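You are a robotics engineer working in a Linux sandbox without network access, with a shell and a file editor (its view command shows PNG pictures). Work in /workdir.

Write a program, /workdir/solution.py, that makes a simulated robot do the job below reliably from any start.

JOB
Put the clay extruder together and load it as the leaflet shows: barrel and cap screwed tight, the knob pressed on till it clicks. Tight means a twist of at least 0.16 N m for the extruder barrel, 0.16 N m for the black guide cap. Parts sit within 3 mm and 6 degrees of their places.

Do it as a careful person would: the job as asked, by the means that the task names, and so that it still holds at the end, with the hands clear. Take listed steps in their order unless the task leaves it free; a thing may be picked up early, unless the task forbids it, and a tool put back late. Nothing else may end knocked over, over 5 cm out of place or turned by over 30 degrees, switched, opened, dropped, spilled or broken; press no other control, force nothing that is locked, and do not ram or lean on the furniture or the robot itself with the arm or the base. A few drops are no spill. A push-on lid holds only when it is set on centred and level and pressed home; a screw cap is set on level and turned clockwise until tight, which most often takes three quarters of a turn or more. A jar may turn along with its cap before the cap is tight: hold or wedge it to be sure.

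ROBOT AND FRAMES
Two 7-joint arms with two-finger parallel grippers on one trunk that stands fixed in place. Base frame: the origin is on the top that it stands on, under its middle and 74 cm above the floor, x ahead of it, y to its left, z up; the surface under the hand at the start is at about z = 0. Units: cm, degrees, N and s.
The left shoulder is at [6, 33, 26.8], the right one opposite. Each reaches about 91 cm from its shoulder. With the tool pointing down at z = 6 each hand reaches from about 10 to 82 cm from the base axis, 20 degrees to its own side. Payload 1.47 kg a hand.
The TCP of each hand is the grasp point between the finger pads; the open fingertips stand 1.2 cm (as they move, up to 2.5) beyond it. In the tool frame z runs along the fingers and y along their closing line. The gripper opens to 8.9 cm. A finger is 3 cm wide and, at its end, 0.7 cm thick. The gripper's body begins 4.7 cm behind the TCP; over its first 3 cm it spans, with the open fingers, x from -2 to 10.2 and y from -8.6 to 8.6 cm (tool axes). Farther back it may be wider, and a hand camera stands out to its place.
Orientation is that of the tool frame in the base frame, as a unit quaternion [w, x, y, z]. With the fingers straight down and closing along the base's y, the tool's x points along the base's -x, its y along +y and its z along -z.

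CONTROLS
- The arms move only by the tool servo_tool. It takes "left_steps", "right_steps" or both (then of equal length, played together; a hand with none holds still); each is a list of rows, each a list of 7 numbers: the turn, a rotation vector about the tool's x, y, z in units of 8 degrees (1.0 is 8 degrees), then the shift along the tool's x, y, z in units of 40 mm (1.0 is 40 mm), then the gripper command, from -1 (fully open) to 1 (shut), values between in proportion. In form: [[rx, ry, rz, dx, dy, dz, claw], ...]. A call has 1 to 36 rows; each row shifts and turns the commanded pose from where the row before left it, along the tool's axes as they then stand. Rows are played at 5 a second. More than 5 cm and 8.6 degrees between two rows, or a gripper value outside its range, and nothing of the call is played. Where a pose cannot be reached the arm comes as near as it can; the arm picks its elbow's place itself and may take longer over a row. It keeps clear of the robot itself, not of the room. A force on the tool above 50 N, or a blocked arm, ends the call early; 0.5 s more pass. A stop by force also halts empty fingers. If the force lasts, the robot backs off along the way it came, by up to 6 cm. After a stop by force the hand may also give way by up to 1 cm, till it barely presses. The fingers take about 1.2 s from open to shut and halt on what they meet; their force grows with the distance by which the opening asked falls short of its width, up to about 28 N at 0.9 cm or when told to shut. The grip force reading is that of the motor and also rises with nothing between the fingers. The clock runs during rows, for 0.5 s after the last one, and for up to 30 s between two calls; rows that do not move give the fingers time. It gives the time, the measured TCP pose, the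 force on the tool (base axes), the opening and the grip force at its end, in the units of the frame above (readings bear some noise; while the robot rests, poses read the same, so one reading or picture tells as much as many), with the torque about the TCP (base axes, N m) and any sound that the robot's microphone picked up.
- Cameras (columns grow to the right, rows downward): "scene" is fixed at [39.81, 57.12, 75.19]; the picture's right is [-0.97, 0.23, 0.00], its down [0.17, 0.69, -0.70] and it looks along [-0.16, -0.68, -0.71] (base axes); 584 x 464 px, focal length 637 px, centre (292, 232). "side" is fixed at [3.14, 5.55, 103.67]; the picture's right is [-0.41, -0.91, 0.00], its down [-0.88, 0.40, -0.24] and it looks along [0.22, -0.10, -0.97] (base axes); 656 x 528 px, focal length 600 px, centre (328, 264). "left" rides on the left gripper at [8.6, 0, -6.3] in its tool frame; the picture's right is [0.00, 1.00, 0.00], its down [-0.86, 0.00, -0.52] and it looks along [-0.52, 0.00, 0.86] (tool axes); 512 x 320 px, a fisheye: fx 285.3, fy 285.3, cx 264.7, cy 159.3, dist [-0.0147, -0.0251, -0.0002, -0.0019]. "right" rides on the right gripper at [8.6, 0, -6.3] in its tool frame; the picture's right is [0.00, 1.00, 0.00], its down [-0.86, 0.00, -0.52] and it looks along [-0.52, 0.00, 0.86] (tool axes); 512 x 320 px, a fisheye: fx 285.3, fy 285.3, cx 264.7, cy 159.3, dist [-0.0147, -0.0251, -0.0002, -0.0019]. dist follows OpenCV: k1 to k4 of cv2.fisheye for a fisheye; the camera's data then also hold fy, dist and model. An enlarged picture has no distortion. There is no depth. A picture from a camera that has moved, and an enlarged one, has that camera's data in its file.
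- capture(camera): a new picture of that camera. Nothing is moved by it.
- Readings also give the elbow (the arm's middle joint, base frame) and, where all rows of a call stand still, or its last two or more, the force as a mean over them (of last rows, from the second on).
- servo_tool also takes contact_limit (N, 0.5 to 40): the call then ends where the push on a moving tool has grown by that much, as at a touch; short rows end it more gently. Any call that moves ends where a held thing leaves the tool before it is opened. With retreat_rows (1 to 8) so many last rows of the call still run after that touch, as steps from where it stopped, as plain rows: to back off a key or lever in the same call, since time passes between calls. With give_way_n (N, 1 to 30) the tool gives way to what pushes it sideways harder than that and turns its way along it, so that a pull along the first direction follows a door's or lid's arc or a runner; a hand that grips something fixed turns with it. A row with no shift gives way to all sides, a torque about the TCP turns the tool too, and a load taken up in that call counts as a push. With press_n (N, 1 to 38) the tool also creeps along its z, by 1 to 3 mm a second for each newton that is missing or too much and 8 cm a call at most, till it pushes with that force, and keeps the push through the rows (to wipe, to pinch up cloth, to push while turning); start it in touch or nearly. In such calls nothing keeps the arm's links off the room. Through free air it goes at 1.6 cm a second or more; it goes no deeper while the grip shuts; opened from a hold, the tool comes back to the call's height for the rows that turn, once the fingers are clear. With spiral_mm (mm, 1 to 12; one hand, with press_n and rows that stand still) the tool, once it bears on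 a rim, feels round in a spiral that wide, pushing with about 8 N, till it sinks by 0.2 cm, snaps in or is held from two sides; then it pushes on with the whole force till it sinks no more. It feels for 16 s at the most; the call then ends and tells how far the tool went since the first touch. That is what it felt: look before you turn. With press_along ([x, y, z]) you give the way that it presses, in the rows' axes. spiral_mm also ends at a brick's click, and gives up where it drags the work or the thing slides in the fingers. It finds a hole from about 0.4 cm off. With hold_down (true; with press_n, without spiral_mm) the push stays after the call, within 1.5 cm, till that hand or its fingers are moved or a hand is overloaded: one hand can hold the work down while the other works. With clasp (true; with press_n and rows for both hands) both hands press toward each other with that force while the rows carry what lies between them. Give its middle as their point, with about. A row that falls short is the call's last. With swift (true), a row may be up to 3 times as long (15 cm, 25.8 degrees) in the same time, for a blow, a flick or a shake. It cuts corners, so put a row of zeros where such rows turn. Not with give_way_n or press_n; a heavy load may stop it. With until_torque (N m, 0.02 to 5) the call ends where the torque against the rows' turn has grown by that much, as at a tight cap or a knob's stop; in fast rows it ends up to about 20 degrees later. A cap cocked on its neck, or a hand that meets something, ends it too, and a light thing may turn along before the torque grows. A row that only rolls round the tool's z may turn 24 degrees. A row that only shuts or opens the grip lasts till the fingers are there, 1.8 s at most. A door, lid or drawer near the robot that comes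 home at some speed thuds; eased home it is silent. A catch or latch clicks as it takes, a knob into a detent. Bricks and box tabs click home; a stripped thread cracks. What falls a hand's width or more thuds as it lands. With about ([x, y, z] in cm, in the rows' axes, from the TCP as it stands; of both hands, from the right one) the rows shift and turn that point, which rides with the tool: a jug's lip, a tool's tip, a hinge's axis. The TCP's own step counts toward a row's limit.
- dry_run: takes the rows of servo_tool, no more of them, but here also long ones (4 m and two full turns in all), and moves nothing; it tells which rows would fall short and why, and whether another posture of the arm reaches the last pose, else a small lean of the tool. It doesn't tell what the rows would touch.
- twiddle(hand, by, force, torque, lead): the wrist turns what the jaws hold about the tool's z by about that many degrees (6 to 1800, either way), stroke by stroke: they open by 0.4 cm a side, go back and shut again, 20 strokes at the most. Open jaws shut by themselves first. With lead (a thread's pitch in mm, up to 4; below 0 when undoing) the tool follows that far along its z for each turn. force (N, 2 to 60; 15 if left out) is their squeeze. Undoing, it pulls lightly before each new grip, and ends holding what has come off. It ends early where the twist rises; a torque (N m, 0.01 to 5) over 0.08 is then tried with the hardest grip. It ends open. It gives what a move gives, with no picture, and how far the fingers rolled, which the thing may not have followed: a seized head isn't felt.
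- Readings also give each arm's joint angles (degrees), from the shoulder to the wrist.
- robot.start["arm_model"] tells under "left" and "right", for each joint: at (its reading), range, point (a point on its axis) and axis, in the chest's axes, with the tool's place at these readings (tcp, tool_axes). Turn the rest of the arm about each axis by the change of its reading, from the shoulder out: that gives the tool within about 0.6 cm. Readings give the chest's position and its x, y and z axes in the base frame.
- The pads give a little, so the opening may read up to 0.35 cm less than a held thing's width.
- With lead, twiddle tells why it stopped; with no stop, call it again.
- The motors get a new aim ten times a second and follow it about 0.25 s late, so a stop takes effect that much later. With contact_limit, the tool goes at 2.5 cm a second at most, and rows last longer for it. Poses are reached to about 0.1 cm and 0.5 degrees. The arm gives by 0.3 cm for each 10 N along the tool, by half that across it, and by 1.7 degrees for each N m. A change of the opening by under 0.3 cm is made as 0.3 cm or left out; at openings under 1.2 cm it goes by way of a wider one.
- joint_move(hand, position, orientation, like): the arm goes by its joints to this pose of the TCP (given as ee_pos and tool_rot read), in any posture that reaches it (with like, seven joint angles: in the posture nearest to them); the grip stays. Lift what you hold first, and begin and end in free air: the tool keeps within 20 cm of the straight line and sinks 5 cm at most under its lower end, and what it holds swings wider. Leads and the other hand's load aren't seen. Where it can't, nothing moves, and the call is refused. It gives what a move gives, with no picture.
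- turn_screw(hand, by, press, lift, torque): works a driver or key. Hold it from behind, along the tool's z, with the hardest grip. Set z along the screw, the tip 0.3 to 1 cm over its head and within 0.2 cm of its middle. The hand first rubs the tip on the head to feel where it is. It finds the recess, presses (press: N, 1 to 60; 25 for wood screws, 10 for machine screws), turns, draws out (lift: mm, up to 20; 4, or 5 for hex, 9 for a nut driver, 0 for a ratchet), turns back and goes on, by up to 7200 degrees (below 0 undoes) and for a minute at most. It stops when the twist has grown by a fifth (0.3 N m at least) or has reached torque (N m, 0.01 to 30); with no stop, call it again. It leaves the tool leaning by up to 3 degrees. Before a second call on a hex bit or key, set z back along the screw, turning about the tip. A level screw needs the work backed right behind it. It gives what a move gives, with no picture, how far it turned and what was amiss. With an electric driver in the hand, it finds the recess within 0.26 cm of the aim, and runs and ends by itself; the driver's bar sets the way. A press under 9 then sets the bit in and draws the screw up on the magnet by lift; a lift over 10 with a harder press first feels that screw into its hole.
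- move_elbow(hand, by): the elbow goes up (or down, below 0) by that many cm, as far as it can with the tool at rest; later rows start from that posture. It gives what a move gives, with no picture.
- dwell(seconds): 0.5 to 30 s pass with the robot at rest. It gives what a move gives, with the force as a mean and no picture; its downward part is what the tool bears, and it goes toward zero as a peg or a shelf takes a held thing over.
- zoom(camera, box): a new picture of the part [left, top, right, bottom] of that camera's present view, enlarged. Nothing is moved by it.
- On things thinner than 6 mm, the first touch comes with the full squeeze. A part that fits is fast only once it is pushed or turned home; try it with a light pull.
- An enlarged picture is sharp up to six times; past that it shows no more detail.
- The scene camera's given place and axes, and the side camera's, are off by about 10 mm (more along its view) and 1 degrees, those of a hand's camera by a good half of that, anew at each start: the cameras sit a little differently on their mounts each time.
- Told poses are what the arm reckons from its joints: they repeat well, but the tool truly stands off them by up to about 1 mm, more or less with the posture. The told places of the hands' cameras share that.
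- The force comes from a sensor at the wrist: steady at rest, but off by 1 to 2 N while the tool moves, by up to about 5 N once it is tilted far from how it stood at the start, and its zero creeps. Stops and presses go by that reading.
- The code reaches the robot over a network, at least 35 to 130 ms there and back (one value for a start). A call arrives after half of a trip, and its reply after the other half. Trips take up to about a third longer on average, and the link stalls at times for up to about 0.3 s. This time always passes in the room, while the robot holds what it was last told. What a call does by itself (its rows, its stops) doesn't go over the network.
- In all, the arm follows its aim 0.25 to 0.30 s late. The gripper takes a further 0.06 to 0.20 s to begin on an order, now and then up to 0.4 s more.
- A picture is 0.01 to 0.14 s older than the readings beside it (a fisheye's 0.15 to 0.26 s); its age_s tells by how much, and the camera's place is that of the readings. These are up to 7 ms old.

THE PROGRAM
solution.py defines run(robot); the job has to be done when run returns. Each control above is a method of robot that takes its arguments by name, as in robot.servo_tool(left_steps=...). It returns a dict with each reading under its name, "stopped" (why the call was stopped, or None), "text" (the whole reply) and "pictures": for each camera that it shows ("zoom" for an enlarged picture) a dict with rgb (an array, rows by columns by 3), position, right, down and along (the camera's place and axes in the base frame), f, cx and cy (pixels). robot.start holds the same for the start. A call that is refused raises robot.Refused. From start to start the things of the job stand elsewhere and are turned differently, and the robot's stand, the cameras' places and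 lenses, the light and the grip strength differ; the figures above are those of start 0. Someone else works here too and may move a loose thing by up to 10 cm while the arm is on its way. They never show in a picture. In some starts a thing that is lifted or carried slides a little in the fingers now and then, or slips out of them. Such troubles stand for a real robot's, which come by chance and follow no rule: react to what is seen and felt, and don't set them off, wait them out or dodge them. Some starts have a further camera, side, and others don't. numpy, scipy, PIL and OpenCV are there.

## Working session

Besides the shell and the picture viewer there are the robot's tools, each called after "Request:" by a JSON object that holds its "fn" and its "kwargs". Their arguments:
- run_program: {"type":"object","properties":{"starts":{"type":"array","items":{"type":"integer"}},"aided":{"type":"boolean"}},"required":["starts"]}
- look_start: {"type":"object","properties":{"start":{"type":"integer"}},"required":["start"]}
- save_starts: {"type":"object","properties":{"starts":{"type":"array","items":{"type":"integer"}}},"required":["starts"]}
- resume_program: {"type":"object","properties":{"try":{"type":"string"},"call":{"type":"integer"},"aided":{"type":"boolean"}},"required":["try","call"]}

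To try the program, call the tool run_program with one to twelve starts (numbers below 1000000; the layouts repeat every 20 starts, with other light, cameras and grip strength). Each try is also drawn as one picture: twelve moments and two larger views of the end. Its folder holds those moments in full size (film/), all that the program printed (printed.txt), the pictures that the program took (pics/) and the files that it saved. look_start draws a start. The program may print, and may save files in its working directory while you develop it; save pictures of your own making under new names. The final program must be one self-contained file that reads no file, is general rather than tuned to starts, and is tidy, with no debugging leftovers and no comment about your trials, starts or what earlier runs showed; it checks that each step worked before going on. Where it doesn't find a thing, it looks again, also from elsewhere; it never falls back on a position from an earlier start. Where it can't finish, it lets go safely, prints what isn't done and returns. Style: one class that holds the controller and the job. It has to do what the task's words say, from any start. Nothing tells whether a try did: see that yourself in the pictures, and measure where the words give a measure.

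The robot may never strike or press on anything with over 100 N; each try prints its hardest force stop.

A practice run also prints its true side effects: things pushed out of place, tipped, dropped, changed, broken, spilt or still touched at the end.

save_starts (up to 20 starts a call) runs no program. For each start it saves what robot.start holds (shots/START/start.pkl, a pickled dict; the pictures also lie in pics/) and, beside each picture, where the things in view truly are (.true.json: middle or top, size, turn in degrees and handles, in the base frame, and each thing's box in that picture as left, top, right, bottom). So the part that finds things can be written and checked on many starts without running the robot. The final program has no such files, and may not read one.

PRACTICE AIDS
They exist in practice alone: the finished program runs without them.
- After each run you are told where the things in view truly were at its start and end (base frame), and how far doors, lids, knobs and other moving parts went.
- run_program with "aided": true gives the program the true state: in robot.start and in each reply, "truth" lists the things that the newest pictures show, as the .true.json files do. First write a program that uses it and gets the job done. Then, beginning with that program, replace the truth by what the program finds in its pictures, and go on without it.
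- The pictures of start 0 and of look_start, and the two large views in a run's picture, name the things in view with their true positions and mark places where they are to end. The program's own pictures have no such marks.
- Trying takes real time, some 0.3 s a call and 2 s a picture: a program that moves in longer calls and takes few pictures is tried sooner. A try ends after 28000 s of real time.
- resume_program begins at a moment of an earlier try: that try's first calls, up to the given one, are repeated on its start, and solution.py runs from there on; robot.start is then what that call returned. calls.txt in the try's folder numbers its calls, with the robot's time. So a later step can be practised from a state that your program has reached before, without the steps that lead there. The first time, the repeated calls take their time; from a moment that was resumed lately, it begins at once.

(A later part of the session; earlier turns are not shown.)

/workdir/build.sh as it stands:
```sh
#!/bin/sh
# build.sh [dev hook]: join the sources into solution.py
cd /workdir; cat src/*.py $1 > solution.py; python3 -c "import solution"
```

```bash
cd /workdir && cat src/d_vision.py
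```

```text
    # ---- pictures ----

    def read_mount(self, hand):
        """A hand's camera in its tool frame: its x is the picture's right, its z the line of sight."""
        picture = self.robot.start["pictures"][hand]
        axes = Rotation.from_matrix(np.c_[picture["right"], picture["down"], picture["along"]])
        return np.linalg.inv(self.tool(hand)) @ pose(picture["position"], axes.as_rotvec(degrees=True))

    def view(self, hand, picture):
        """A hand camera's picture, with its lens and what the robot then hid."""
        bodies = [TRUNK_SPHERES, MAST_SPHERES] + [self.body(side) for side in HANDS]
        bodies += [FLANGE_SPHERES + (*arm.foot, 0) for arm in self.arms.values()]
        return SimpleNamespace(hand=hand, tool=self.tool(hand), opening=self.opening(hand), bodies=np.vstack(bodies),
                               image=cv2.GaussianBlur(picture["rgb"].astype(np.float32), (0, 0), 0.8),
                               focal=np.array([picture["f"], picture.get("fy", picture["f"])]),
                               centre=np.array([picture["cx"], picture["cy"]]) - 0.5,
                               dist=picture["dist"] if picture.get("model") == "fisheye" else None)

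    def capture(self, hand):
        return self.view(hand, self.call("capture", camera=hand)["pictures"][hand])

    def zoom(self, hand, points):
        """An enlarged picture round these points."""
        lens = self.lenses[hand]
        pixels = self.project(lens, apply(np.linalg.inv(self.tool(hand) @ self.mounts[hand]), points))
        size = np.array(lens.image.shape[1::-1])
        half = np.clip(0.55 * np.ptp(pixels, axis=0).max() + 10, 43, size.min() / 2)
        middle = np.clip((pixels.min(axis=0) + pixels.max(axis=0)) / 2, half, size - half)
        box = np.r_[middle - half, middle + half].round().astype(int).tolist()
        return self.view(hand, self.call("zoom", camera=hand, box=box)["pictures"]["zoom"])

    def eye(self, view):
        """Where the camera stood."""
        return view.tool @ self.mounts[view.hand]

    @staticmethod
    def project(view, points):
        """Pixels of points that are given in the camera's frame."""
        if view.dist is None:
            return points[..., :2] / np.maximum(points[..., 2:], 0.1) * view.focal + view.centre
        span = np.maximum(np.hypot(points[..., :1], points[..., 1:2]), 1e-9)
        angle = np.minimum(np.arctan2(span, points[..., 2:]), 1.4)
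        bent = angle * np.polyval([*view.dist[::-1], 1], angle ** 2)
        return points[..., :2] * bent / span * view.focal + view.centre

    def sight_lines(self, view):
        """For each pixel of a wide picture, its direction in the base frame."""
        if view.hand not in self.rays:
            rows, columns = np.indices(view.image.shape[:2])
            flat = (np.dstack([columns, rows]) - view.centre) / view.focal
            bent = np.maximum(np.linalg.norm(flat, axis=2, keepdims=True), 1e-9)
            angles = np.linspace(0, 1.4, 300)
            angle = np.interp(bent, angles * np.polyval([*view.dist[::-1], 1], angles ** 2), angles)
            self.rays[view.hand] = np.dstack([flat / bent * np.sin(angle), np.cos(angle)])
        return (self.rays[view.hand] @ self.eye(view)[:3, :3].T).astype(np.float32)

    @staticmethod
    def hidden(points, eye, faces, skin=0.02):
        """Which points are hidden from the eye by a convex solid, less a skin."""
        height = points @ faces[:, :3].T + faces[:, 3] + skin
        rise = (eye - points) @ faces[:, :3].T
        crossing = -height / np.where(np.abs(rise) < 1e-9, 1e-9, rise)
        return (np.where(rise < 0, crossing, 0).max(axis=-1).clip(0)
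                < np.where(rise >= 0, crossing, 1).min(axis=-1).clip(None, 1))

    # ---- fitting outlines ----

    def screens(self, view, others=()):
        """The fingers and these (name, pose), as convex solids in the camera's frame."""
        tip, pad = fingertip(view.opening), view.opening / 2
        finger = np.array([(x, y, z) for x in (-1.8, 1.8) for y, z in
                           ((pad - 0.15, tip + 0.2), (pad + 1.1, tip + 0.2), (pad - 0.15, tip - 7), (pad + 3.5, tip - 7))])
        tool = np.linalg.inv(self.mounts[view.hand])
        solids = [ConvexHull(apply(tool, finger * [1, side, 1])).equations for side in (1, -1)]
        for name, at in others:
            pieces = PARTS[name].faces[:1] + STAVES if name == "barrel" else PARTS[name].faces
            solids += [(faces - [0, 0, 0, 0.15]) @ np.linalg.inv(at) @ self.eye(view) for faces in pieces]
        return solids

    def outline(self, view, part, local, screens):
        """Visible points along a part's outlines (in its own frame), their pixels and their normals."""
        eye = np.linalg.inv(local)[:3, 3]
        found = []
        for index, piece in enumerate(part.pieces + part.marks):
            pixels = self.project(view, apply(local, piece))
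            ring = cv2.convexHull(pixels.astype(np.float32), returnPoints=False)[:, 0]
            ring = np.r_[ring, ring[0]]
            sides = np.diff(pixels[ring], axis=0)
            lengths = np.linalg.norm(sides, axis=1) + 1e-9
            ends = np.r_[0, np.cumsum(lengths)]
            spots = np.arange(1, ends[-1], np.clip(ends[-1] / 40, 2, 6))
            side = np.searchsorted(ends, spots) - 1
            share = ((spots - ends[side]) / lengths[side])[:, None]
            points = piece[ring[side]] * (1 - share) + piece[ring[side + 1]] * share
            seen = np.ones(len(points), bool)
            for faces in part.faces[:index] + part.faces[index + 1:] + [faces @ local for faces in screens]:
                seen &= ~self.hidden(points, eye, faces)
            found.append(np.c_[points, sides[side, ::-1] * [1, -1] / lengths[side, None]][seen])
        points, normals = np.hsplit(np.vstack(found), [3])
        pixels = self.project(view, apply(local, points))
        inside = ((pixels > 4) & (pixels < np.array(view.image.shape[1::-1]) - 5)).all(axis=1)
        return points[inside], pixels[inside], normals[inside]

    @staticmethod
    def edges(view, pixels, normals, reach):
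        """How far along each normal the picture's nearest strong edge lies, and its weight."""
        steps = np.arange(-reach - 1.5, reach + 1.6, 0.5)
        lines = pixels[:, None] + steps[:, None] * normals[:, None]
        beside = normals[:, None, ::-1] * [1.5, -1.5]
        colours = sum(cv2.remap(view.image, (lines + side * beside).astype(np.float32), None, cv2.INTER_LINEAR,
                                borderMode=cv2.BORDER_REPLICATE) for side in (-1, 0, 1)) / 3
        slope = np.linalg.norm((colours[:, 2:] - colours[:, :-2]) @ TINTS * (1.6, 1.6, 0.7), axis=2)
        steps = steps[1:-1]
        peak = (slope * np.exp(-0.5 * (steps / reach) ** 2))[:, 1:-1].argmax(axis=1) + 1
        before, top, after = (slope[np.arange(len(peak)), peak + shift] for shift in (-1, 0, 1))
        real = (top >= before) & (top >= after) & (top > 2.5)
        offsets = steps[peak] + 0.25 * real * (before - after) / np.minimum(before - 2 * top + after, -1e-6)
        return offsets, np.minimum(top / 8, 1) * real

    def fit(self, part, views, screens, place, values, spreads, reach):
        """Adjust values till the part's outlines lie on the pictures' edges.

        place(values, index) is the part's pose in that view's camera frame; spreads say how far
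        from zero each value is likely to be, and reach (cm) how far off the outline may start.
        Gives the values and the share of the outline that lies on an edge.
        """
        values, spreads = np.array(values, float), np.array(spreads, float)
        free = np.flatnonzero(spreads)
        stiffness = np.diag(spreads[free] ** -2.0)
        for shrink in (1, 0.8, 0.6, 0.4, 0.25, 0.15, 0.1):
            rows = []
            for index, view in enumerate(views):
                local = place(values, index)
                points, pixels, normals = self.outline(view, part, local, screens[index])
                if len(points) < 8:
                    continue
                scale = view.focal[0] / np.linalg.norm(apply(local, points), axis=1).mean()
                window = np.clip(reach * shrink * scale, 2.0, 40.0)
                offsets, weights = self.edges(view, pixels, normals, window)
                nudged = np.array([place(values + 1e-3 * step, index) for step in np.eye(len(values))[free]])
                slopes = ((self.project(view, apply(nudged, points)) - pixels) * normals).sum(axis=2).T / 1e-3
                rows.append(np.c_[offsets, weights, np.full((len(points), 2), (window, max(0.03 * scale, 1.0))), slopes])
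            if not rows:
                return values, 0.0
            rows = np.vstack(rows)
            offsets, weights, windows, slack = rows[:, :4].T
            slopes, misses = rows[:, 4:], np.zeros(len(rows))
            for _ in range(8):
                trust = 0.1 * weights / (1 + (misses / np.maximum(windows / 4, 0.7)) ** 2) ** 2
                step = np.linalg.solve(slopes.T @ (slopes * trust[:, None]) + stiffness,
                                       slopes.T @ (trust * offsets) - stiffness @ values[free])
                misses = offsets - slopes @ step
            values[free] += step
        return values, float(np.mean((np.abs(misses) < slack) & (weights > 0)))

    def refine(self, name, view, at, spreads, reach, others=(), axes=None):
        """A thing's pose as one picture shows it, and how well it fits.

        spreads: how far it may shift along and turn about the given axes (the base's if none).
        """
        centre = moved(np.eye(4) if axes is None else pose(turn=turn_of(axes)),
                       apply(at, UP[None] * PARTS[name].height / 2)[0])
        own, camera = np.linalg.inv(centre) @ at, np.linalg.inv(self.eye(view)) @ centre
        values, quality = self.fit(PARTS[name], [view], [self.screens(view, others)],
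                                   lambda values, _: camera @ pose(values[:3], values[3:]) @ own,
                                   np.zeros(6), spreads, reach)
        return centre @ pose(values[:3], values[3:]) @ own, quality

    # ---- finding things by colour and shape ----

    def label(self, view):
        """Name the colour of each pixel of a wide picture; UNSEEN where the table is hidden."""
        lines = view.lines = self.sight_lines(view)
        eye = self.eye(view)[:3, 3]
        ground = eye - lines * eye[2] / np.minimum(lines[..., 2:], -1e-3)
        middle, span = (0, 90) if self.stand is None or self.leaflet is None else (self.stand[:3, 3], WORK_RADIUS)
        free = (ground[..., 0] > -6) & (np.linalg.norm(ground - middle, axis=2) < span) & (view.image.max(axis=2) > 4)
        spans = view.bodies[:, :3] - eye
        distances = np.linalg.norm(spans, axis=1)
        sines = (view.bodies[:, 3] + 0.15 + 0.008 * distances) / distances
        for span, distance, sine in zip(spans, distances, sines):
            if sine < 0.9:
                free &= lines @ (span / distance).astype(np.float32) < np.sqrt(1 - sine ** 2)
        if self.leaflet is not None:
            faces = ConvexHull(apply(self.leaflet, LEAFLET)).equations
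            free[free] = ~self.hidden(ground[free], eye, faces, -0.6)
        view.colours = np.full(free.shape, UNSEEN)
        if free.sum() > 1000:
            tints = np.log(view.image + 8) @ TINTS
            warmth = tints[..., 0] - tints[..., 1]
            wood = (free & (np.abs(warmth - np.percentile(warmth[free], 80)) < 0.2)).astype(np.float32)[..., None]
            sums = cv2.resize(np.dstack([tints * wood, wood]), None, fx=0.125, fy=0.125, interpolation=cv2.INTER_AREA)
            sums = cv2.GaussianBlur(sums, (0, 0), 3) + 0.02 * sums.mean(axis=(0, 1))
            tints -= cv2.resize(sums[..., :3] / sums[..., 3:], free.shape[::-1])
            distances = (((tints[free, None] - COLOURS[:, 1:]) * np.float32([1, 1, 0.3])) ** 2).sum(axis=2)
            view.colours[free] = COLOURS[distances.argmin(axis=1), 0]
        return view.colours

    def silhouette(self, view, name, at):
        """The window of a picture round a thing, and for each of its pieces each pixel's distance (cm) outside it."""
        local = np.linalg.inv(self.eye(view)) @ at
        hulls = [cv2.convexHull(self.project(view, apply(local, piece)).astype(np.float32))[:, 0]
                 for piece in PARTS[name].pieces]
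        scale = view.focal[0] / np.linalg.norm(local[:3, 3])
        size = view.image.shape[1::-1]
        low = np.clip(np.vstack(hulls).min(axis=0) - 1.2 * scale, 0, np.subtract(size, 1)).astype(int)
        high = np.clip(np.vstack(hulls).max(axis=0) + 1.2 * scale + 2, low + 1, size).astype(int)
        distances, framed = [], 0
        for hull in hulls:
            inside = np.zeros((high - low)[::-1], np.uint8)
            cv2.fillConvexPoly(inside, (16 * (hull - low)).astype(np.int32), 1, shift=4)
            inward, outward = (cv2.distanceTransform(mask, cv2.DIST_L2, 3).clip(0, 999) for mask in (inside, 1 - inside))
            distances.append((outward - inward + inside) / scale)
            framed += int(inside.sum())
        in_frame = min(framed / (sum(map(cv2.contourArea, hulls)) + 1), 1)
        return np.s_[low[1]:high[1], low[0]:high[0]], np.array(distances), in_frame

    def overlap(self, name, view, at):
        """How well a thing's colour fills its silhouette and no more, how much of it shows, and a better pose."""
        part = PARTS[name]
        window, distances, in_frame = self.silhouette(view, name, at)
        colours, distance = view.colours[window], distances[:part.coloured].min(axis=0)
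        seen = (colours != UNSEEN) & (distances[part.coloured:].min(axis=0, initial=1) > 0)
        alike = seen & (colours == part.colour) & (distance < 1.2)
        inside = seen & (distance < -0.05)
        if name == "barrel" and (alike & inside).any():  # its walls mirror the wood, and its bore is dark
            hull = cv2.convexHull(np.argwhere(alike & inside)[:, ::-1].astype(np.int32))
            alike |= seen & (cv2.fillConvexPoly(np.zeros(alike.shape, np.uint8), hull, 1) > 0) & (colours <= BLACK)
        shown = in_frame * np.mean(colours[distance < 0.4] != UNSEEN) if inside.any() else 0.0
        if not (alike.any() and inside.any()):
            return 0.0, shown, at
        depth = apply(at, part.pieces[0]).mean(axis=0)[2] - self.eye(view)[2, 3]
        here, there = (view.lines[window][mask].mean(axis=0) for mask in (inside, alike))
        better = moved(at, (there / there[2] - here / here[2]) * depth)
        return (inside & alike).sum() / (inside | alike & (distance > 0.15)).sum(), shown, better

    def judge(self, name, views, at, thorough=False):
        """How well the pictures bear out a thing at about this pose (None if none shows it), and its pose."""
        verdicts = []
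        for view in views:
            score, shown, there = self.overlap(name, view, self.overlap(name, view, at)[2])
            if shown > 0.5:
                if thorough and score > 0.3:
                    there, quality = self.refine(name, view, there, (1, 1, 0, 0, 0, 10), 0.7)
                    score = 0.7 * self.overlap(name, view, there)[0] + 0.3 * quality
                verdicts.append((score, shown ** 6 * 2500 / np.sum((self.eye(view) - at)[:3, 3] ** 2), there))
        if not verdicts:
            return None, at
        scores, weights, poses = zip(*verdicts)
        return np.dot(scores, weights) / (np.sum(weights) + 0.02), poses[np.argmax(np.power(scores, 4) * weights)]

    @staticmethod
    def ways_to_lie(name, eye, line, anyhow):
        """Every pose in which a thing may lie with its middle on a line of sight, and how unusual each is."""
        part = PARTS[name]
        middle = UP * np.vstack(part.pieces[:part.coloured])[:, 2].max() / 2
        for index, (tilt, height) in enumerate(part.rests if anyhow else part.rests[:1]):
            for yaw in (0,) if part.round and tilt % 180 == 0 else range(0, 180 if name == "dish" else 360, 12):
                at = pose(UP * height, (0, 0, yaw)) @ pose(turn=(0, tilt, 0))
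                away = eye - apply(at, middle[None])[0]
                yield moved(at, away - line * away[2] / line[2]), 0.06 * (index > 0)

    def spot(self, name, views, anyhow=False):
        """The best match for a thing on the table in some wide pictures, as (score, pose)."""
        part = PARTS[name]
        size = np.prod(np.ptp(np.vstack(part.pieces[:part.coloured]), axis=0)[:2])
        guesses = []
        for view in views:
            eye = self.eye(view)[:3, 3]
            mask = cv2.morphologyEx((view.colours == part.colour).astype(np.uint8), cv2.MORPH_OPEN, np.ones((3, 3)))
            _, _, boxes, centres = cv2.connectedComponentsWithStats(mask)
            for box, (column, row) in zip(boxes[1:], centres[1:].astype(int)):
                distance = (1.2 - eye[2]) / view.lines[row, column, 2]
                if not 0.2 < box[4] * (distance / view.focal[0]) ** 2 / size < 3:
                    continue
                tried = []
                for at, oddness in self.ways_to_lie(name, eye, view.lines[row, column], anyhow):
                    match, shown, at = self.overlap(name, view, self.overlap(name, view, at)[2])
                    tried.append(((match - oddness) * min(shown + 0.1, 1), oddness, at))
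                guesses += sorted(tried, key=lambda guess: -guess[0])[:3]
        hits = [(0.0, None)]
        for match, oddness, at in sorted(guesses, key=lambda guess: -guess[0])[:8]:
            if match > 0.4:
                score, at = self.judge(name, views, at, thorough=True)
                hits.append(((score or 0.0) - oddness, at))
        return max(hits, key=lambda hit: hit[0])

    def find_leaflet(self, views):
        """Place the leaflet by its pale face and the wood before and beside it, if these pictures show it."""
        def face(sideways, upward):
            return np.array([(0.47 * v, u, 0.88 * v) for u in sideways for v in upward])

        front, sides = np.linspace(-19, 19, 9), (-1, 1)
        pale = np.vstack([face(front, (0.8, 2.5)), face(20.2 * np.array(sides), (2, 4, 6, 8, 11, 14))])
        wood = np.vstack([face(front, (0,)) - (0.8, 0, 0), face(front, (0,)) - (2.5, 0, 0),
                          face(21.8 * np.array(sides), (0, 2, 4)), face(23.5 * np.array(sides), (0, 2, 4))])
        probes, signs = np.vstack([pale, wood]), np.r_[np.ones(len(pale)), -np.ones(len(wood))]
        known, self.leaflet = self.leaflet, None
        maps = [np.pad((colours == PALE) * 1.0 - (colours == WOOD), 1) for colours in map(self.label, views)]
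        best = np.array([46.0, 0.0, 0.0])
        for spans, counts in (((18, 36, 54), (19, 25, 19)), ((2, 4, 6), (9, 13, 9))):
            grid = np.stack(np.meshgrid(*map(np.linspace, best - spans, best + spans, counts)), axis=-1).reshape(-1, 3)
            turned = (probes[:, 0] + 1j * probes[:, 1]) * np.exp(1j * np.radians(grid[:, 2:]))
            points = np.dstack([turned.real + grid[:, :1], turned.imag + grid[:, 1:2], turned.real * 0 + probes[:, 2]])
            votes = 0
            for view, signed in zip(views, maps):
                pixels = self.project(view, apply(np.linalg.inv(self.eye(view)), points)) + 1.5
                columns, rows = np.moveaxis(np.clip(pixels, 0, np.array(signed.shape[::-1]) - 1).astype(int), -1, 0)
                votes = votes + signed[rows, columns] * signs
            scores = np.clip(votes, -1.5, 1.5).mean(axis=1) / 1.5
            best = grid[scores > scores.max() - 0.005 * (counts[0] < 10) - 1e-9].mean(axis=0)
        self.leaflet = pose((*best[:2], 0), (0, 0, best[2])) if scores.max() > 0.6 else known

    def update(self, views, anyhow=True):
        """Bring what is known of the loose things into line with these wide pictures."""
        def strike(name, at):
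            for view in views:
                window, distances, _ = self.silhouette(view, name, at)
                view.colours[window][distances.min(axis=0) < 0.4] = UNSEEN

        def find(name):
            score, at = self.spot(name, views, anyhow)
            if at is not None and name in self.things:  # it takes a good match near by to overrule what is known
                score -= 0.12 + (not 2.5 < np.linalg.norm((at - self.things[name])[:3, 3]) < 16)
            return score, at

        for view in views:
            self.label(view)
        for name, at in [("stand", self.stand), *self.fitted.items()]:
            strike(name, at)
        settled = [*self.fitted, *(load.name for load in self.loads.values() if load is not None)]
        verdicts = {name: self.judge(name, views, at) for name, at in self.things.items() if name not in settled}
        for name, (score, at) in verdicts.items():
            if score is None or score > 0.5:
                strike(name, at)
            if score is not None and score > 0.5:
                settled.append(name)
                self.things[name] = at if self.distance(at, self.things[name]) > 0.8 else self.things[name]
        hits = {name: find(name) for name in LOOSE if name not in settled}
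        while hits:
            name = max(hits, key=lambda name: hits[name][0])
            score, at = hits.pop(name)
            self.trace("spotted", name, score, at)
            if score > 0.55:
                self.things[name] = at
                strike(name, at)
                hits.update({other: find(other) for other in hits if PARTS[other].colour == PARTS[name].colour})
```

```bash
cd /workdir && cat src/e_look.py src/f_handle.py
```

```text
    # ---- looking round ----

    def reach(self, hand, plans):
        """Take the arm to the first of these plans that it has a route to; gives that plan's index."""
        for _, index, posture in plans[:6]:
            if self.travel(hand, posture):
                return index
        raise Trouble(f"the {hand} arm finds no way there")

    def look(self, hand, point, distance, yaw=0, tilts=(25, 10)):
        """A wide picture of a point from about that distance, with the hand turned as near to yaw as may be."""
        paths, costs = [], []
        for turn, (rank, tilt) in product(range(-180, 180, 20), enumerate(tilts)):
            tool = downward((0, 0, 0), yaw + turn, tilt)
            camera = tool @ self.mounts[hand]
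            paths.append([moved(tool, point - camera[:3, 3] - distance * camera[:3, 2])])
            costs.append(rank + abs(turn) / 15)
        self.reach(hand, self.rank(hand, paths, costs, self.hand_spheres(self.opening(hand), self.loads[hand])))
        self.rest()
        return self.capture(hand)

    def look_round(self, stations, done):
        """Wide pictures from these (hand, x, y, yaw) in turn, till done(pictures) is true."""
        views = []
        for hand, x, y, yaw in stations:
            try:
                views.append(self.look(hand, np.array([x, y, 0.0]), 50, yaw))
            except Trouble:
                continue
            if done(views):
                break
        return views

    def find_fixtures(self, views):
        """Look for the leaflet and the stand in these pictures; tells whether both are found."""
        if len(views) > 1:
            self.find_leaflet(views)
            for view in views:
                self.label(view)
            score, stand = self.spot("stand", views)
            self.stand = stand if score > 0.6 else None
        return self.leaflet is not None and self.stand is not None

    def calibrate(self, hand):
        """Learn from the bare stand how a hand's camera sits, and where this arm reckons the stand to be."""
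        stand, middle = PARTS["stand"], apply(self.stand, np.array([[-1.0, 0, 3]]))[0]
        wides, closes, errors, told = [], [], [], self.mounts[hand]
        for aside, distance, yaw in ((0, 28, 0), (0, 24, 70), (0, 24, -70), (0, 26, -160),
                                     (11, 22, 0), (-11, 22, 0), (0, 18, 0)):
            wides.append(self.look(hand, middle + (0, aside, 0), distance, yaw, (0, 12)))
            self.label(wides[-1])
            at = self.judge("stand", wides[-1:], self.stand, thorough=True)[1]
            close = self.zoom(hand, apply(at, stand.corners))
            at, quality = self.refine("stand", close, at, (1, 1, 1, 1, 1, 2), 0.6)
            if quality > 0.3:
                closes.append(close)
                error = np.linalg.inv(self.stand) @ at
                errors += [*error[:3, 3], *turn_of(error)]
        if len(closes) < 4:
            raise Trouble(f"the {hand} camera does not make out the stand")

        def place(values, index):
            """values: how far off are the camera, the stand, the tool in all postures, and each single posture."""
            mount, at, lean, own = (pose(*values[6 * k:6 * k + 6].reshape(2, 3)) for k in (0, 1, 2, 3 + index))
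            tool = closes[index].tool.copy()
            tool[:3, :3] = lean[:3, :3] @ tool[:3, :3]
            return np.linalg.inv(tool @ told @ mount) @ self.stand @ own @ at

        spreads = np.r_[[0.6] * 6, 2, 2, 0.05, 0, 0, 3, 0, 0, 0, 0.4, 0.4, 0, [0.03] * len(errors)]
        values = np.r_[np.zeros(18), errors]
        for reach in (0.3, 0.15):
            values, quality = self.fit(stand, closes, [self.screens(close) for close in closes], place, values,
                                       spreads, reach)
            self.mounts[hand] = told @ pose(values[:3], values[3:6])
        self.stand = self.stands[hand] = self.stand @ pose(values[6:9], values[9:12])
        self.trace("calibrated", hand, quality, values)
        return wides

    def survey(self):
        """Find the leaflet, the stand and the loose things, and calibrate both hands' cameras."""
        for hand in HANDS:
            self.move(hand, moved(self.tool(hand), UP * max(34 - self.tool(hand)[2, 3], 0)))
        self.park("right")
        views = self.look_round(STATIONS["left"] + STATIONS["right"], self.find_fixtures)
        if self.leaflet is None or self.stand is None:
            raise Trouble("the leaflet or the stand is nowhere to be seen")
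        self.update(views, anyhow=False)
        views += self.calibrate("left")
        views += self.look_round(STATIONS["right"][:2], lambda views: False)
        views += self.calibrate("right")
        self.find_leaflet(views)
        self.things = {}
        self.update(views, anyhow=False)

    def search(self, name):
        """Look all over the table for a thing that is not where it was."""
        def found(views):
            self.update(views[-1:])
            return name in self.things

        first = self.busy or "left"
        self.look_round(STATIONS[first] + STATIONS[OTHER[first]], found)
        if name not in self.things:
            raise Trouble(f"the {name} is nowhere to be seen")

    def trace(self, *words):
        pass

    # ---- taking and setting down ----

    @staticmethod
    def grips(name, at, leans):
        """Ways to grip a thing at a pose; leans are (tilt about the closing line, roll about a lying thing's axis)."""
        part = PARTS[name]
        poses = [at, at @ pose(UP * part.height, (0, 180, 0))] if name in REVERSIBLE else [at]
        standing = max(there[2, 2] for there in poses) > 0.9
        tip = fingertip(part.width)
        corners = np.array([(x, side * (part.width + LEEWAY + 1.4) / 2, tip) for x in (-1.55, 1.55) for side in (-1, 1)])
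        spot = np.array([[0, 0, part.pinch + 0.5 if standing else part.waist]])
        if name == "dish":  # by the end that stays clear of the stand's ring
            spot[0, 0] = -3.6
            choices = [(at @ pose(turn=(0, 0, end)), heading(at[:, 0]) + turn) for end in (0, 180) for turn in (0, 180)]
        elif abs(at[2, 2]) > 0.9:
            choices = [(max(poses, key=lambda there: there[2, 2]), yaw) for yaw in range(0, 360, 15)]
        else:
            choices = [(there, heading(at[:, 2]) + turn) for there in poses for turn in (0, 180)]
        found = []
        for (there, yaw), (tilt, roll) in product(choices, leans):
            tool = downward(apply(there, spot)[0], yaw, tilt)
            tool = tool @ pose((1.2 * np.sin(np.radians(tilt)), 0, 0.5 - tip) if standing else (0, 0, 1.2 - tip))
            rolled = there @ pose(turn=(0, 0, roll))
            tool = rolled @ np.linalg.inv(there) @ tool
            tool = raised(tool, max(0.25 - apply(tool, corners)[:, 2].min(), 0))
            topward = tool[:3, 2] @ there[:3, 2] < -0.4
            if topward:  # the fingertips also have to clear what it is stood on
                tool = moved(tool, there[:3, 2] * max(0.25 - apply(np.linalg.inv(there) @ tool, corners)[:, 2].min(), 0))
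            found.append(SimpleNamespace(tool=tool, at=rolled, lean=(tilt, roll), topward=topward,
                                         lowest=apply(tool, corners)[:, 2].min(),
                                         load=SimpleNamespace(name=name, pose=np.linalg.inv(tool) @ rolled),
                                         cost=abs((yaw + 180) % 360 - 180) / 120 + abs(tilt) / 30 + abs(roll) / 10))
        return found

    def plan_grips(self, name, at, leans, least, topward=False):
        """Grips that an arm can make with that much room to spare, best first; topward ones come from its top."""
        grips = [grip for grip in self.grips(name, at, leans) if grip.topward or not topward]
        paths = [[raised(grip.tool, height) for height in DESCENT] for grip in grips]
        spheres = self.hand_spheres(PARTS[name].width + LEEWAY)
        plans = []
        for hand in HANDS if grips else ():
            for cost, index, posture in self.rank(hand, paths, [grip.cost for grip in grips], spheres, [name], least):
                plans.append(SimpleNamespace(cost=cost + 1.5 * (hand != self.busy), hand=hand, grip=grips[index],
                                             posture=posture))
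        return sorted(plans, key=lambda plan: plan.cost)

    def plan_rests(self, hand, load, standing, wanted=8):
        """Ways to stand or lay a held thing where the next grip does better, as (plans, the thing's poses)."""
        name = load.name
        grid = np.array([(x, y, 0.0) for x in range(16, 50, 3) for y in range(-36, 37, 3)])
        free = self.gaps(hand, grid[:, None] + UP, np.zeros(1), [name], floor=-50)
        here = self.things.get(name, self.tool(hand))[:3, 3]
        spots = []
        for spot in grid[np.argsort(np.maximum(12 - free, 0) + 0.08 * np.linalg.norm(grid - here, axis=1))]:
            if len(spots) < 8 and all(np.linalg.norm(spot - other) > 5 for other in spots):
                spots.append(spot)
        rests = [(index * 0.3, at) for index, spot in enumerate(spots) for at in self.ways_to_rest(name, spot, standing)]
        costs, rests = zip(*rests)
        paths = [[moved(rest, UP * (height + 0.1)) @ np.linalg.inv(load.pose) for height in DESCENT] for rest in rests]
        spheres = self.hand_spheres(PARTS[name].width + LEEWAY, load)
        plans = self.rank(hand, paths, costs, spheres, [name], least=0.6, tries=70)
        onward = ((plan, self.plan_grips(name, rests[plan[1]], [(0 if standing else 45, 0)], 1.5, topward=True))
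                  for plan in plans[:30])
        found = islice(((plan[0] + grips[0].cost, *plan[1:]) for plan, grips in onward if grips), wanted)
        plans = sorted(found, key=lambda plan: plan[0])
        return plans, rests

    @staticmethod
    def ways_to_rest(name, spot, standing):
        part = PARTS[name]
        tilt, height = (0, 0) if standing else next(rest for rest in part.rests if rest[0] % 180)
        for yaw in range(0, 360, 30):
            at = pose(spot + UP * height, (0, 0, yaw)) @ pose(turn=(0, tilt, 0))
            yield moved(at, -at[:3, 2] * part.height / 2 * [1, 1, 0])

    def choose_grip(self, name):
        """Grips from straight above if the thing stands and there is room; else grips to set it down better."""
        at = self.things[name]
        if at[2, 2] > 0.9:
            options = [((0,), (0,), None), ((15, -15, 30, -30, 45, -45), (0,), True)]
        else:
            options = [((45, 35, 55, -35, -45), (0,), True), ((0, 15, -15, 30, -30, 45), (0,), False),
                       ((0, 20, -20, 40), (12, -12, 24, -24), False)]
        chosen = []
        for detour, (tilts, rolls, standing) in enumerate(options):
            plans = self.plan_grips(name, at, list(product(tilts, rolls)), 0.2, topward=standing)[:12]
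            useful = (plan for plan in plans if standing is None or self.plan_rests(plan.hand, plan.grip.load, standing, 1)[0])
            chosen += [(plan.cost + 5 * detour, plan) for plan in islice(useful, 3)]
            if any(cost < 9 + 5 * detour for cost, _ in chosen):
                break
        if not chosen:
            raise Trouble(f"no grip reaches the {name}")
        return [plan for _, plan in sorted(chosen, key=lambda choice: choice[0])]

    def approach(self, name):
        """Bring a hand over a thing, till the thing is seen to lie as the grip supposes; gives the hand and the grip."""
        for _ in range(5):
            if name not in self.things:
                self.search(name)
            plans = self.choose_grip(name)
            plan = next((plan for plan in plans[:6] if self.travel(plan.hand, plan.posture)), None)
            if plan is None:
                raise Trouble(f"no arm finds a way to the {name}")
            hand = plan.hand
            self.set_opening(hand, PARTS[name].width + LEEWAY)
            before, view = self.things[name], self.capture(hand)
            self.update([view])
            self.label(view)
            match, self.things[name] = self.judge(name, [view], self.things[name], thorough=True)
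            self.trace("hover", name, plan, match)
            if match is not None and match < 0.5:
                del self.things[name]
            elif self.near(name, self.things[name], before):
                grip = self.regrip(plan.grip)
                path = [raised(grip.tool, height) for height in DESCENT]
                if self.rank(hand, [path], [0], self.hand_spheres(self.opening(hand)), [name], least=0.0):
                    return hand, grip
        raise Trouble(f"the {name} does not stay where it is seen")

    @staticmethod
    def near(name, at, other):
        """Whether two poses of a thing fill nearly the same space."""
        spheres = PARTS[name].spheres[:, :3]
        return np.linalg.norm(apply(at, spheres)[:, None] - apply(other, spheres), axis=2).min(axis=1).max() < 1.5

    def regrip(self, grip):
        """The grip like this one, for the thing's pose as now known."""
        name, (tilt, roll) = grip.load.name, grip.lean
        return min(self.grips(name, self.things[name], [(tilt, roll), (tilt, -roll)]),
                   key=lambda other: np.abs(other.tool - grip.tool).sum() - other.at[:3, 2] @ grip.at[:3, 2])

    def inspect(self, hand, name, at, spreads=(0.5, 0.5, 0.02, 0, 0, 5), reach=0.5):
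        """A thing's pose from an enlarged picture, and how well it fits."""
        view = self.zoom(hand, apply(at, PARTS[name].corners))
        others = [(other, there) for other, there in {"stand": self.stand, **self.things, **self.fitted}.items()
                  if other != name]
        starts = [at @ pose(turn=(0, 0, yaw)) for yaw in range(0, 90, 15)] if name == "die" else [at]
        fits = [self.refine(name, view, start, spreads, reach, others) for start in starts]
        self.trace("inspect", name, view, *max(fits, key=lambda fit: fit[1]))
        return max(fits, key=lambda fit: fit[1])

    def take(self, name):
        """Pick a thing up; gives the hand that holds it."""
        hand, grip = self.approach(name)
        top = apply(grip.at, PARTS[name].corners)[:, 2].max()
        self.move(hand, raised(grip.tool, top + 1 - grip.lowest), contact_limit=10)
        self.things[name], quality = self.inspect(hand, name, self.things[name])
        if quality < 0.25 or not self.near(name, self.things[name], grip.at):
            raise Trouble(f"the {name} is not under the hand")
        grip = self.regrip(grip)
        self.move(hand, raised(grip.tool, top + 0.5 - grip.lowest))
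        self.move(hand, grip.tool, stride=0.4, contact_limit=5)
        self.set_opening(hand, 0)
        miss = (np.linalg.inv(grip.tool) @ self.tool(hand))[:3, 3] * [1, 0, 1]  # the fingers centre what they grip
        self.loads[hand] = SimpleNamespace(name=name, pose=moved(grip.load.pose, -miss))
        self.confirm_hold(hand)
        self.move(hand, raised(grip.tool, HOVER), stride=1.5)
        self.feel(hand)
        del self.things[name]
        return hand

    def holds(self, hand):
        """Whether the fingers stand as far apart as their load is wide."""
        return abs(self.opening(hand) + 0.1 - PARTS[self.loads[hand].name].width) < 0.4

    def confirm_hold(self, hand):
        if not self.holds(hand):
            raise Trouble(f"the {self.loads[hand].name} has slipped out")

    def in_fingers(self, name, view, held):
        """A held thing's pose in the tool frame as a picture shows it, though it may have slid; and how well it fits."""
        def refined(start, slack, reach):
            spreads = (slack, 0.05, slack, 0.3, 15 * slack, 3 if name == "die" else 0.3)
            at, quality = self.refine(name, view, start, spreads, reach, axes=view.tool)
            at = np.linalg.inv(view.tool) @ at
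            return quality - slack / 3 - 0.05 * self.distance(at, held) ** 2, at

        starts = [moved(view.tool @ pose(turn=(0, tilt, 0)) @ held, UP * -slide)
                  for slide, tilt in product((0, 0.35, 0.7, 1.05), (0, -5, 5))]
        fits = sorted((refined(start, 0.3, 0.3) for start in starts), key=lambda fit: -fit[0])
        fits = [refined(view.tool @ at, 0.3, 0.15) for _, at in fits[:3]] + [refined(view.tool @ held, 0.05, 0.1)]
        return max(fits, key=lambda fit: fit[0])

    def feel(self, hand):
        """Measure how the hand now holds its load."""
        load = self.loads[hand]
        self.confirm_hold(hand)
        view = self.zoom(hand, apply(self.tool(hand) @ load.pose, PARTS[load.name].corners))
        quality, held = self.in_fingers(load.name, view, load.pose)
        self.trace("feel", hand, view, load.pose, [(quality, held)] * 2)
        if quality < 0.2:
            raise Trouble(f"the {load.name} is not seen in the fingers")
        load.pose = held

    def sink(self, hand, goal, stride, limit):
        """Take the tool slowly toward a pose till it pushes with limit; gives how far it is left above it."""
        stopped = self.head_for(hand, goal, stride, contact_limit=limit)
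        self.trace("sink", hand, goal, stopped)
        return self.tool(hand)[2, 3] - goal[2, 3]

    def let_go(self, hand, rise):
        """Open the fingers and lift the hand off its load."""
        load, self.loads[hand] = self.loads[hand], None
        self.set_opening(hand, PARTS[load.name].width + LEEWAY)
        self.move(hand, moved(self.aims[hand], UP * rise), stride=1.5)

    def set_down(self, hand):
        """Stand the held thing on a free spot of the table, or else lay it there."""
        load = self.loads[hand]
        plans, rests = self.plan_rests(hand, load, standing=True)
        if not plans and len(PARTS[load.name].rests) > 1:
            plans, rests = self.plan_rests(hand, load, standing=False)
        rest = rests[self.reach(hand, plans)]
        self.rest()
        self.feel(hand)
        goal = rest @ np.linalg.inv(load.pose)
        self.move(hand, moved(goal, UP * 0.6), stride=1.5, contact_limit=10)
        if self.sink(hand, moved(goal, UP * -0.3), 0.06, 3) > 0.7:
            raise Trouble(f"something is under the {load.name}")
        self.things[load.name] = rest
        self.let_go(hand, HOVER)

    def fetch(self, name):
        """Get a thing into a hand that holds it from above; gives the hand."""
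        for _ in range(4):
            hand = self.busy if self.loads[self.busy] else self.take(name)
            if self.loads[hand].pose[2, 2] < -np.cos(np.radians(8)):
                return hand
            self.set_down(hand)
        raise Trouble(f"the {name} cannot be taken from above")
```

```bash
cd /workdir && cat src/g_job.py dev/hook.py dev/res.sh dev/ed.py; cat tmp/tr.sh
```

```text
    # ---- the job ----

    def present(self, hand, seats, ways):
        """Carry the load over its place and measure it there; gives the tool's poses along the way in.

        seats are the load's possible poses in the stand's frame, ways the offsets by which it may get there.
        """
        load, stand = self.loads[hand], self.stands[hand]
        choices = [[moved(seat, offset) for offset in way] for seat, way in product(seats, ways)]
        paths = stand @ np.array(choices) @ np.linalg.inv(load.pose)
        costs = [abs(heading(-path[0, :, 0])) / 60 + index % len(ways) * 0.5 for index, path in enumerate(paths)]
        plans = self.rank(hand, paths, costs, self.hand_spheres(self.opening(hand), load), ["stand"])
        way = np.array(choices[self.reach(hand, plans)])
        self.rest()
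        self.feel(hand)
        return stand @ way @ np.linalg.inv(load.pose)

    def foot(self, hand):
        """Where the load's foot is, in the stand's frame."""
        return (np.linalg.inv(self.stands[hand]) @ self.tool(hand) @ self.loads[hand].pose)[:3, 3]

    def insert(self, hand, mouth, depth, step=15):
        """Lower the load along the extruder's axis, from over the mouth's height till its foot is at depth."""
        name = self.loads[hand].name
        seats = [pose((0, 0, mouth), (0, 0, yaw)) for yaw in range(0, 360, step)]
        tool = self.present(hand, seats, [[UP * 5, UP * 2.5, UP * 0]])[-1]
        self.move(hand, moved(tool, UP * 0.4), stride=1.0)
        self.sink(hand, moved(tool, UP * (depth - mouth - 0.4)), 0.08, 3)
        self.confirm_hold(hand)
        if self.foot(hand)[2] > depth + 0.3:
            raise Trouble(f"the {name} stops {self.foot(hand)[2] - depth:.1f} cm too high")

    def seated(self, hand, name):
        """Whether a part is seen to sit at its place; if so it is noted as fitted."""
        stand, seat = self.stands[hand], SEATS[name]
        at, quality = self.inspect(hand, name, stand @ seat, (0.2, 0.2, 0.2, 2, 2, 5), 0.3)
        at = np.linalg.inv(stand) @ at
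        self.trace("check", name, at, quality)
        if quality > 0.3 and np.linalg.norm((at - seat)[:3, 3]) < 0.3 and at[2, 2] > np.cos(np.radians(5)):
            self.fitted[name] = self.stand @ seat
        return name in self.fitted

    def fit_dish(self, hand):
        ways = [[(x, y, 8.5), (x, y, 4), (x, y, height), (x, 0, height), (x, 0, 0.7), (-0.8, 0, 0.7), (0, 0, 0.1)]
                for x, y, height in ((-7.4, 0, 0.8), (-1.2, 6.6, 1.0), (-1.2, -6.6, 1.0))]
        way = self.present(hand, [SEATS["dish"]], ways)
        for tool in way[2:-1]:
            self.move(hand, tool, stride=0.5, contact_limit=6)
        self.sink(hand, moved(way[-2], UP * -1.3), 0.08, 2.5)
        self.move(hand, moved(self.aims[hand], UP * 0.1))
        self.sink(hand, moved(self.aims[hand], self.stand[:3, 0] * 1.4), 0.08, 3)
        self.let_go(hand, 10)

    def fit_die(self, hand):
        self.insert(hand, 6.9, 6.4, step=90)
        self.let_go(hand, 6)

    def screw(self, hand):
        """Turn what the hand holds clockwise till it is tight."""
        name = self.loads[hand].name
        for _ in range(4):
            reply = self.call("twiddle", hand=hand, by=720, force=20, torque=0.26, lead=2.0)
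            self.aims[hand] = self.tool(hand)
            if reply["stopped"]:
                break
        self.let_go(hand, 7)
        if "torque" not in (reply["stopped"] or ""):
            raise Trouble(f"the {name} does not come tight")

    def fit_barrel(self, hand):
        self.insert(hand, 7.0, 6.5)
        self.screw(hand)

    def fit_plug(self, hand):
        self.insert(hand, 14.0, 13.5)
        self.let_go(hand, 4)

    def fit_plunger(self, hand):
        self.insert(hand, 14.0, 12.55)
        self.let_go(hand, 6)

    def fit_cap(self, hand):
        self.insert(hand, 19.4, 13.75)
        self.screw(hand)

    def fit_knob(self, hand):
        """Set the knob on the rod, and press on its dome with the shut fingers till it clicks."""
        self.insert(hand, 19.4, 18.62)
        dome = apply(self.tool(hand) @ self.loads[hand].pose, UP[None] * PARTS["knob"].height)[0]
        self.let_go(hand, 3)
        self.set_opening(hand, 0)
        over = downward(dome + UP * (fingertip(0) + 0.4), heading(self.tool(hand)[:, 1]) - 90)
        self.move(hand, over)
        self.sink(hand, moved(over, UP * -1.0), 0.06, 3)
        clicked = any(self.call("servo_tool", **{hand + "_steps": self.still(hand, 10)}, press_n=force).get("heard")
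                      for force in (21, 28))
        self.aims[hand] = self.tool(hand)
        self.move(hand, moved(over, UP * 4))
        self.set_opening(hand, WIDE_OPEN)
        if not clicked:
            raise Trouble("the knob does not click")

    def recover(self):
        """After a mishap, get the working hand back into free air, with its load if it still has it."""
        hand = self.busy
        load = self.loads[hand]
        self.rest()
        if load is None or not self.holds(hand):
            self.loads[hand] = None
            self.set_opening(hand, min(self.opening(hand) + 3, WIDE_OPEN))
        self.aims[hand] = self.tool(hand)
        self.move(hand, moved(self.tool(hand), UP * 8), stride=1.0, contact_limit=10)

    def install(self, name, fit):
        """Fetch a part, fit it and see that it sits; after a mishap, begin again from where it then is."""
        for _ in range(5):
            try:
                hand = self.fetch(name)
                fit(hand)
                if self.seated(hand, name):
                    return
                raise Trouble(f"the {name} is not seen at its place")
            except Trouble as trouble:
                print(f"Once more: {trouble}.")
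                self.trace("TROUBLE", trouble)
                self.recover()
        raise Trouble(f"the {name} could not be fitted")

    def assemble(self):
        self.survey()
        self.trace("surveyed")
        for name, fit in (("dish", self.fit_dish), ("die", self.fit_die), ("barrel", self.fit_barrel),
                          ("brown plug", self.fit_plug), ("white plug", self.fit_plug), ("plunger", self.fit_plunger),
                          ("cap", self.fit_cap), ("knob", self.fit_knob)):
            self.install(name, fit)
        self.park(self.busy)


def run(robot):
    Extruder(robot).assemble()


# ---------------- practice hook ----------------
import pickle, time, traceback, sys
np.set_printoptions(precision=2, suppress=True, linewidth=200)
NAMES={'catch dish':'dish','red die':'die','brown clay plug':'brown plug','white clay plug':'white plug','plunger':'plunger','extruder barrel':'barrel','black guide cap':'cap','orange palm knob':'knob','green die':'green die','yellow die':'yellow die','clay extruder leaflet':'leaflet'}
def _v(T): return f"{T[:3,3]} {turn_of(T).round(1)}"
def _mid(n,T): return apply(T,UP[None]*PARTS[n].height/2)[0]
class Dev(Extruder):
    LOUD=False
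    def __init__(self,robot):
        self.lines=[]; self.tries={}; self.truth={}; self.scores={}; self.n=0; self.log=[]; self.t0=time.time()
        super().__init__(robot)
    def say(self,*a):
        line=f"[{self.n} {self.state['time']:.0f}s] "+' '.join(str(x) for x in a); self.lines.append(line)
        if self.LOUD: print(line)
    def call(self,control,**a):
        self.n+=1
        r=super().call(control,**a)
        for t in r.get('truth') or []:
            if t['name'] in NAMES: self.truth[NAMES[t['name']]]=t
        extra={k:v for k,v in r.items() if not k.startswith(('left_','right_','chest')) and k not in('text','time','pictures','truth') and v is not None and not any(w in k for w in('taken','joints allow','times; it'))}
        h=a.get('hand') or ('left' if 'left_steps' in a else 'right' if 'right_steps' in a else None)
        if h and control!='joint_move':
            T=np.linalg.inv(self.stands[h])@self.tool(h) if h in self.stands else self.tool(h)
            self.say('  ~',control[:5],h[0],len(a.get(h+'_steps',[])),T[:3,3],f'yaw {heading(T[:,1])-90:.1f}',T[:2,2]*57.3,'F',r[h+'_ft_force'],r[h+'_wrist_torque'],'o',r[h+'_opening'],r[h+'_grasp_force'],{k:str(v)[:200] for k,v in extra.items() if not k.startswith('stopped in')} or '')
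        elif extra: self.say('   ',control,extra)
        return r
    def view(self,hand,picture):
        v=super().view(hand,picture); v.n=self.n; v.rgb=picture['rgb']; return v
    def tr(self,n,at):
        t=self.truth.get(n)
        return '' if t is None else f"err {_mid(n,at)-t['centre']} true z {t['centre'][2]} tilt {t['tilt']} yaw {t['yaw']} vs {heading(at[:,0]):.0f}"
    def keep(self,tag,view,**k):
        self.log.append(dict(tag=tag,view={a:b for a,b in vars(view).items() if a not in('image','lines','colours')},mounts=dict(self.mounts),truth=dict(self.truth),things=dict(self.things),fitted=dict(self.fitted),stand=self.stand,leaflet=self.leaflet,**k))
    def update(self,views,anyhow=True):
        for v in views: self.keep('update',v,many=len(views))
        self.scores={}; super().update(views,anyhow)
    def trace(self,tag,*w):
        if tag=='calibrated': self.say(tag,w[0],f'q {w[1]:.2f} mount',w[2][:6],'stand',_v(self.stand),'lean',w[2][15:17])
        elif tag=='surveyed':
            self.say(tag,'leaflet',_v(self.leaflet),' '.join(f"{n[:3]} {self.scores.get(n,0):.2f}"+('/MISS' if n not in self.things else f"/{np.linalg.norm(_mid(n,self.things[n])-self.truth[n]['centre']):.1f}" if n in self.truth else '') for n in LOOSE))
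        elif tag=='hover':
            n,p,m=w; self.say(tag,n,p.hand,f'cost {p.cost:.1f} yaw {heading(p.grip.tool[:,1])-90:.0f} lean {p.grip.lean} score {m or 0:.2f}',self.tr(n,self.things[n]) if n in self.things else 'MISS')
        elif tag=='inspect': n,v,at,q=w; self.keep(tag,v,name=n,at=at); self.say(tag,n,f'q {q:.2f}',self.tr(n,at))
        elif tag=='spotted':
            n,sc,at=w; self.scores[n]=sc
            if sc>0.55 and n in self.things: self.say('MOVED',n,f'{sc:.2f}',self.things[n][:3,3],'->',at[:3,3],self.tr(n,at))
        elif tag=='feel':
            h,v,a,fits=w; n=self.loads[h].name; q,b=max(fits,key=lambda f:f[0]); self.keep(tag,v,name=n,at=v.tool@b,prior=a)
            self.say(tag,n,f'q {fits[0][0]:.2f} {fits[1][0]:.2f} open {self.opening(h)} d',_mid(n,b)-_mid(n,a),turn_of(b@np.linalg.inv(a)).round(1),'mid',_mid(n,b),self.tr(n,self.tool(h)@b))
        elif tag=='base': n,v,a,b,q=w; self.keep(tag,v,name=n,at=b,prior=a); self.say(tag,n,f'q {q:.2f} d',(b-a)[:3,3])
        elif tag=='sink':
            h,g,s=w; L=self.loads[h]
            self.say(tag,'left',(self.tool(h)-g)[:3,3],'foot',(np.linalg.inv(self.stands[h])@self.tool(h)@L.pose)[:3,3] if L else '','F',self.state[h+'_ft_force'],self.state[h+'_wrist_torque'])
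        elif tag=='check': self.say(tag,w[0],_v(w[1]),f'q {w[2]:.2f}')
        else: self.say(tag,*w)
    def fetch(self,name):
        k=self.tries[name]=self.tries.get(name,0)+1; tag=name.replace(' ','_')+(str(k) if k>1 else '')
        self.snapshot(tag); h=super().fetch(name); self.snapshot(tag+'_held'); return h
    def restore(self,path):
        vars(self).update(pickle.load(open(path,'rb')))
    def head_for(self,hand,goal,stride,**o):
        r=super().head_for(hand,goal,stride,**o)
        if not r: self.lines[-1]+=f" miss {(self.tool(hand)-goal)[:3,3]}"
        return r
    def snapshot(self,name):
        self.say('SNAPSHOT',name)
        self.state_={k:v for k,v in self.state.items() if k!='pictures'}
        pickle.dump({k:v for k,v in vars(self).items() if k not in('robot','log','lines','rays','state','t0')},open(f'snap_{name}.pkl','wb'))
    def finish(self):
        self.say(f'real {time.time()-self.t0:.0f}s')
        pickle.dump(self.log,open('log.pkl','wb')); open('trace.txt','w').write('\n'.join(self.lines)+'\n')
def run(robot):
    e=Dev(robot)
    try: e.assemble(); e.snapshot('end')
    except Exception: e.say(traceback.format_exc()[-1500:]); print(e.lines[-1][-200:])
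    finally: e.finish()
#!/bin/bash
# res.sh RUN SNAP body.py : build a solution that restores a snapshot and runs body(e)
cd /workdir; d=$(ls -d runs/$1* | head -1)
cat dev/hook.py $3 > dev/probe.py
cat >> dev/probe.py <<EOF
def run(robot):
    e=Dev.__new__(Dev); e.robot=robot; e.state=robot.start; e.lines=[]; e.log=[]; e.rays={}; e.t0=time.time()
    e.restore('/workdir/$d/snap_$2.pkl')
    try: body(e); e.snapshot('end')
    except Exception: e.say(traceback.format_exc()[-1200:]); print(e.lines[-1][-300:])
    finally: e.finish()
EOF
./build.sh dev/probe.py; echo $d; grep "SNAPSHOT $2\$" $d/trace.txt
def sub(p,*pairs):
    p='/workdir/'+p; s=open(p).read()
    for a,b in pairs:
        assert s.count(a)==1,(p,s.count(a),a)
        s=s.replace(a,b)
    open(p,'w').write(s)
def cut(p,a,b,new):
    p='/workdir/'+p; s=open(p).read()
    i=s.index(a); j=s.index(b,i) if b else len(s)
    open(p,'w').write(s[:i]+new+s[j:])
import glob
def _file(a):
    f=[p for p in glob.glob('/workdir/src/*.py') if a in open(p).read()]
    assert len(f)==1,(f,a)
    return f[0][9:]
def S(a,b): sub(_file(a),(a,b))
def C(a,b,new): cut(_file(a),a,b,new)
#!/bin/sh
# tr.sh RUN [from-pattern] : trace without per-call lines
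grep -v '  ~ ' /workdir/runs/$1*/trace.txt | cut -c1-${2:-200}
```

```bash
cd /workdir && ./build.sh dev/hook.py && ls runs | tail -3
```

```text
025_start56
025_start57
026_start55
```

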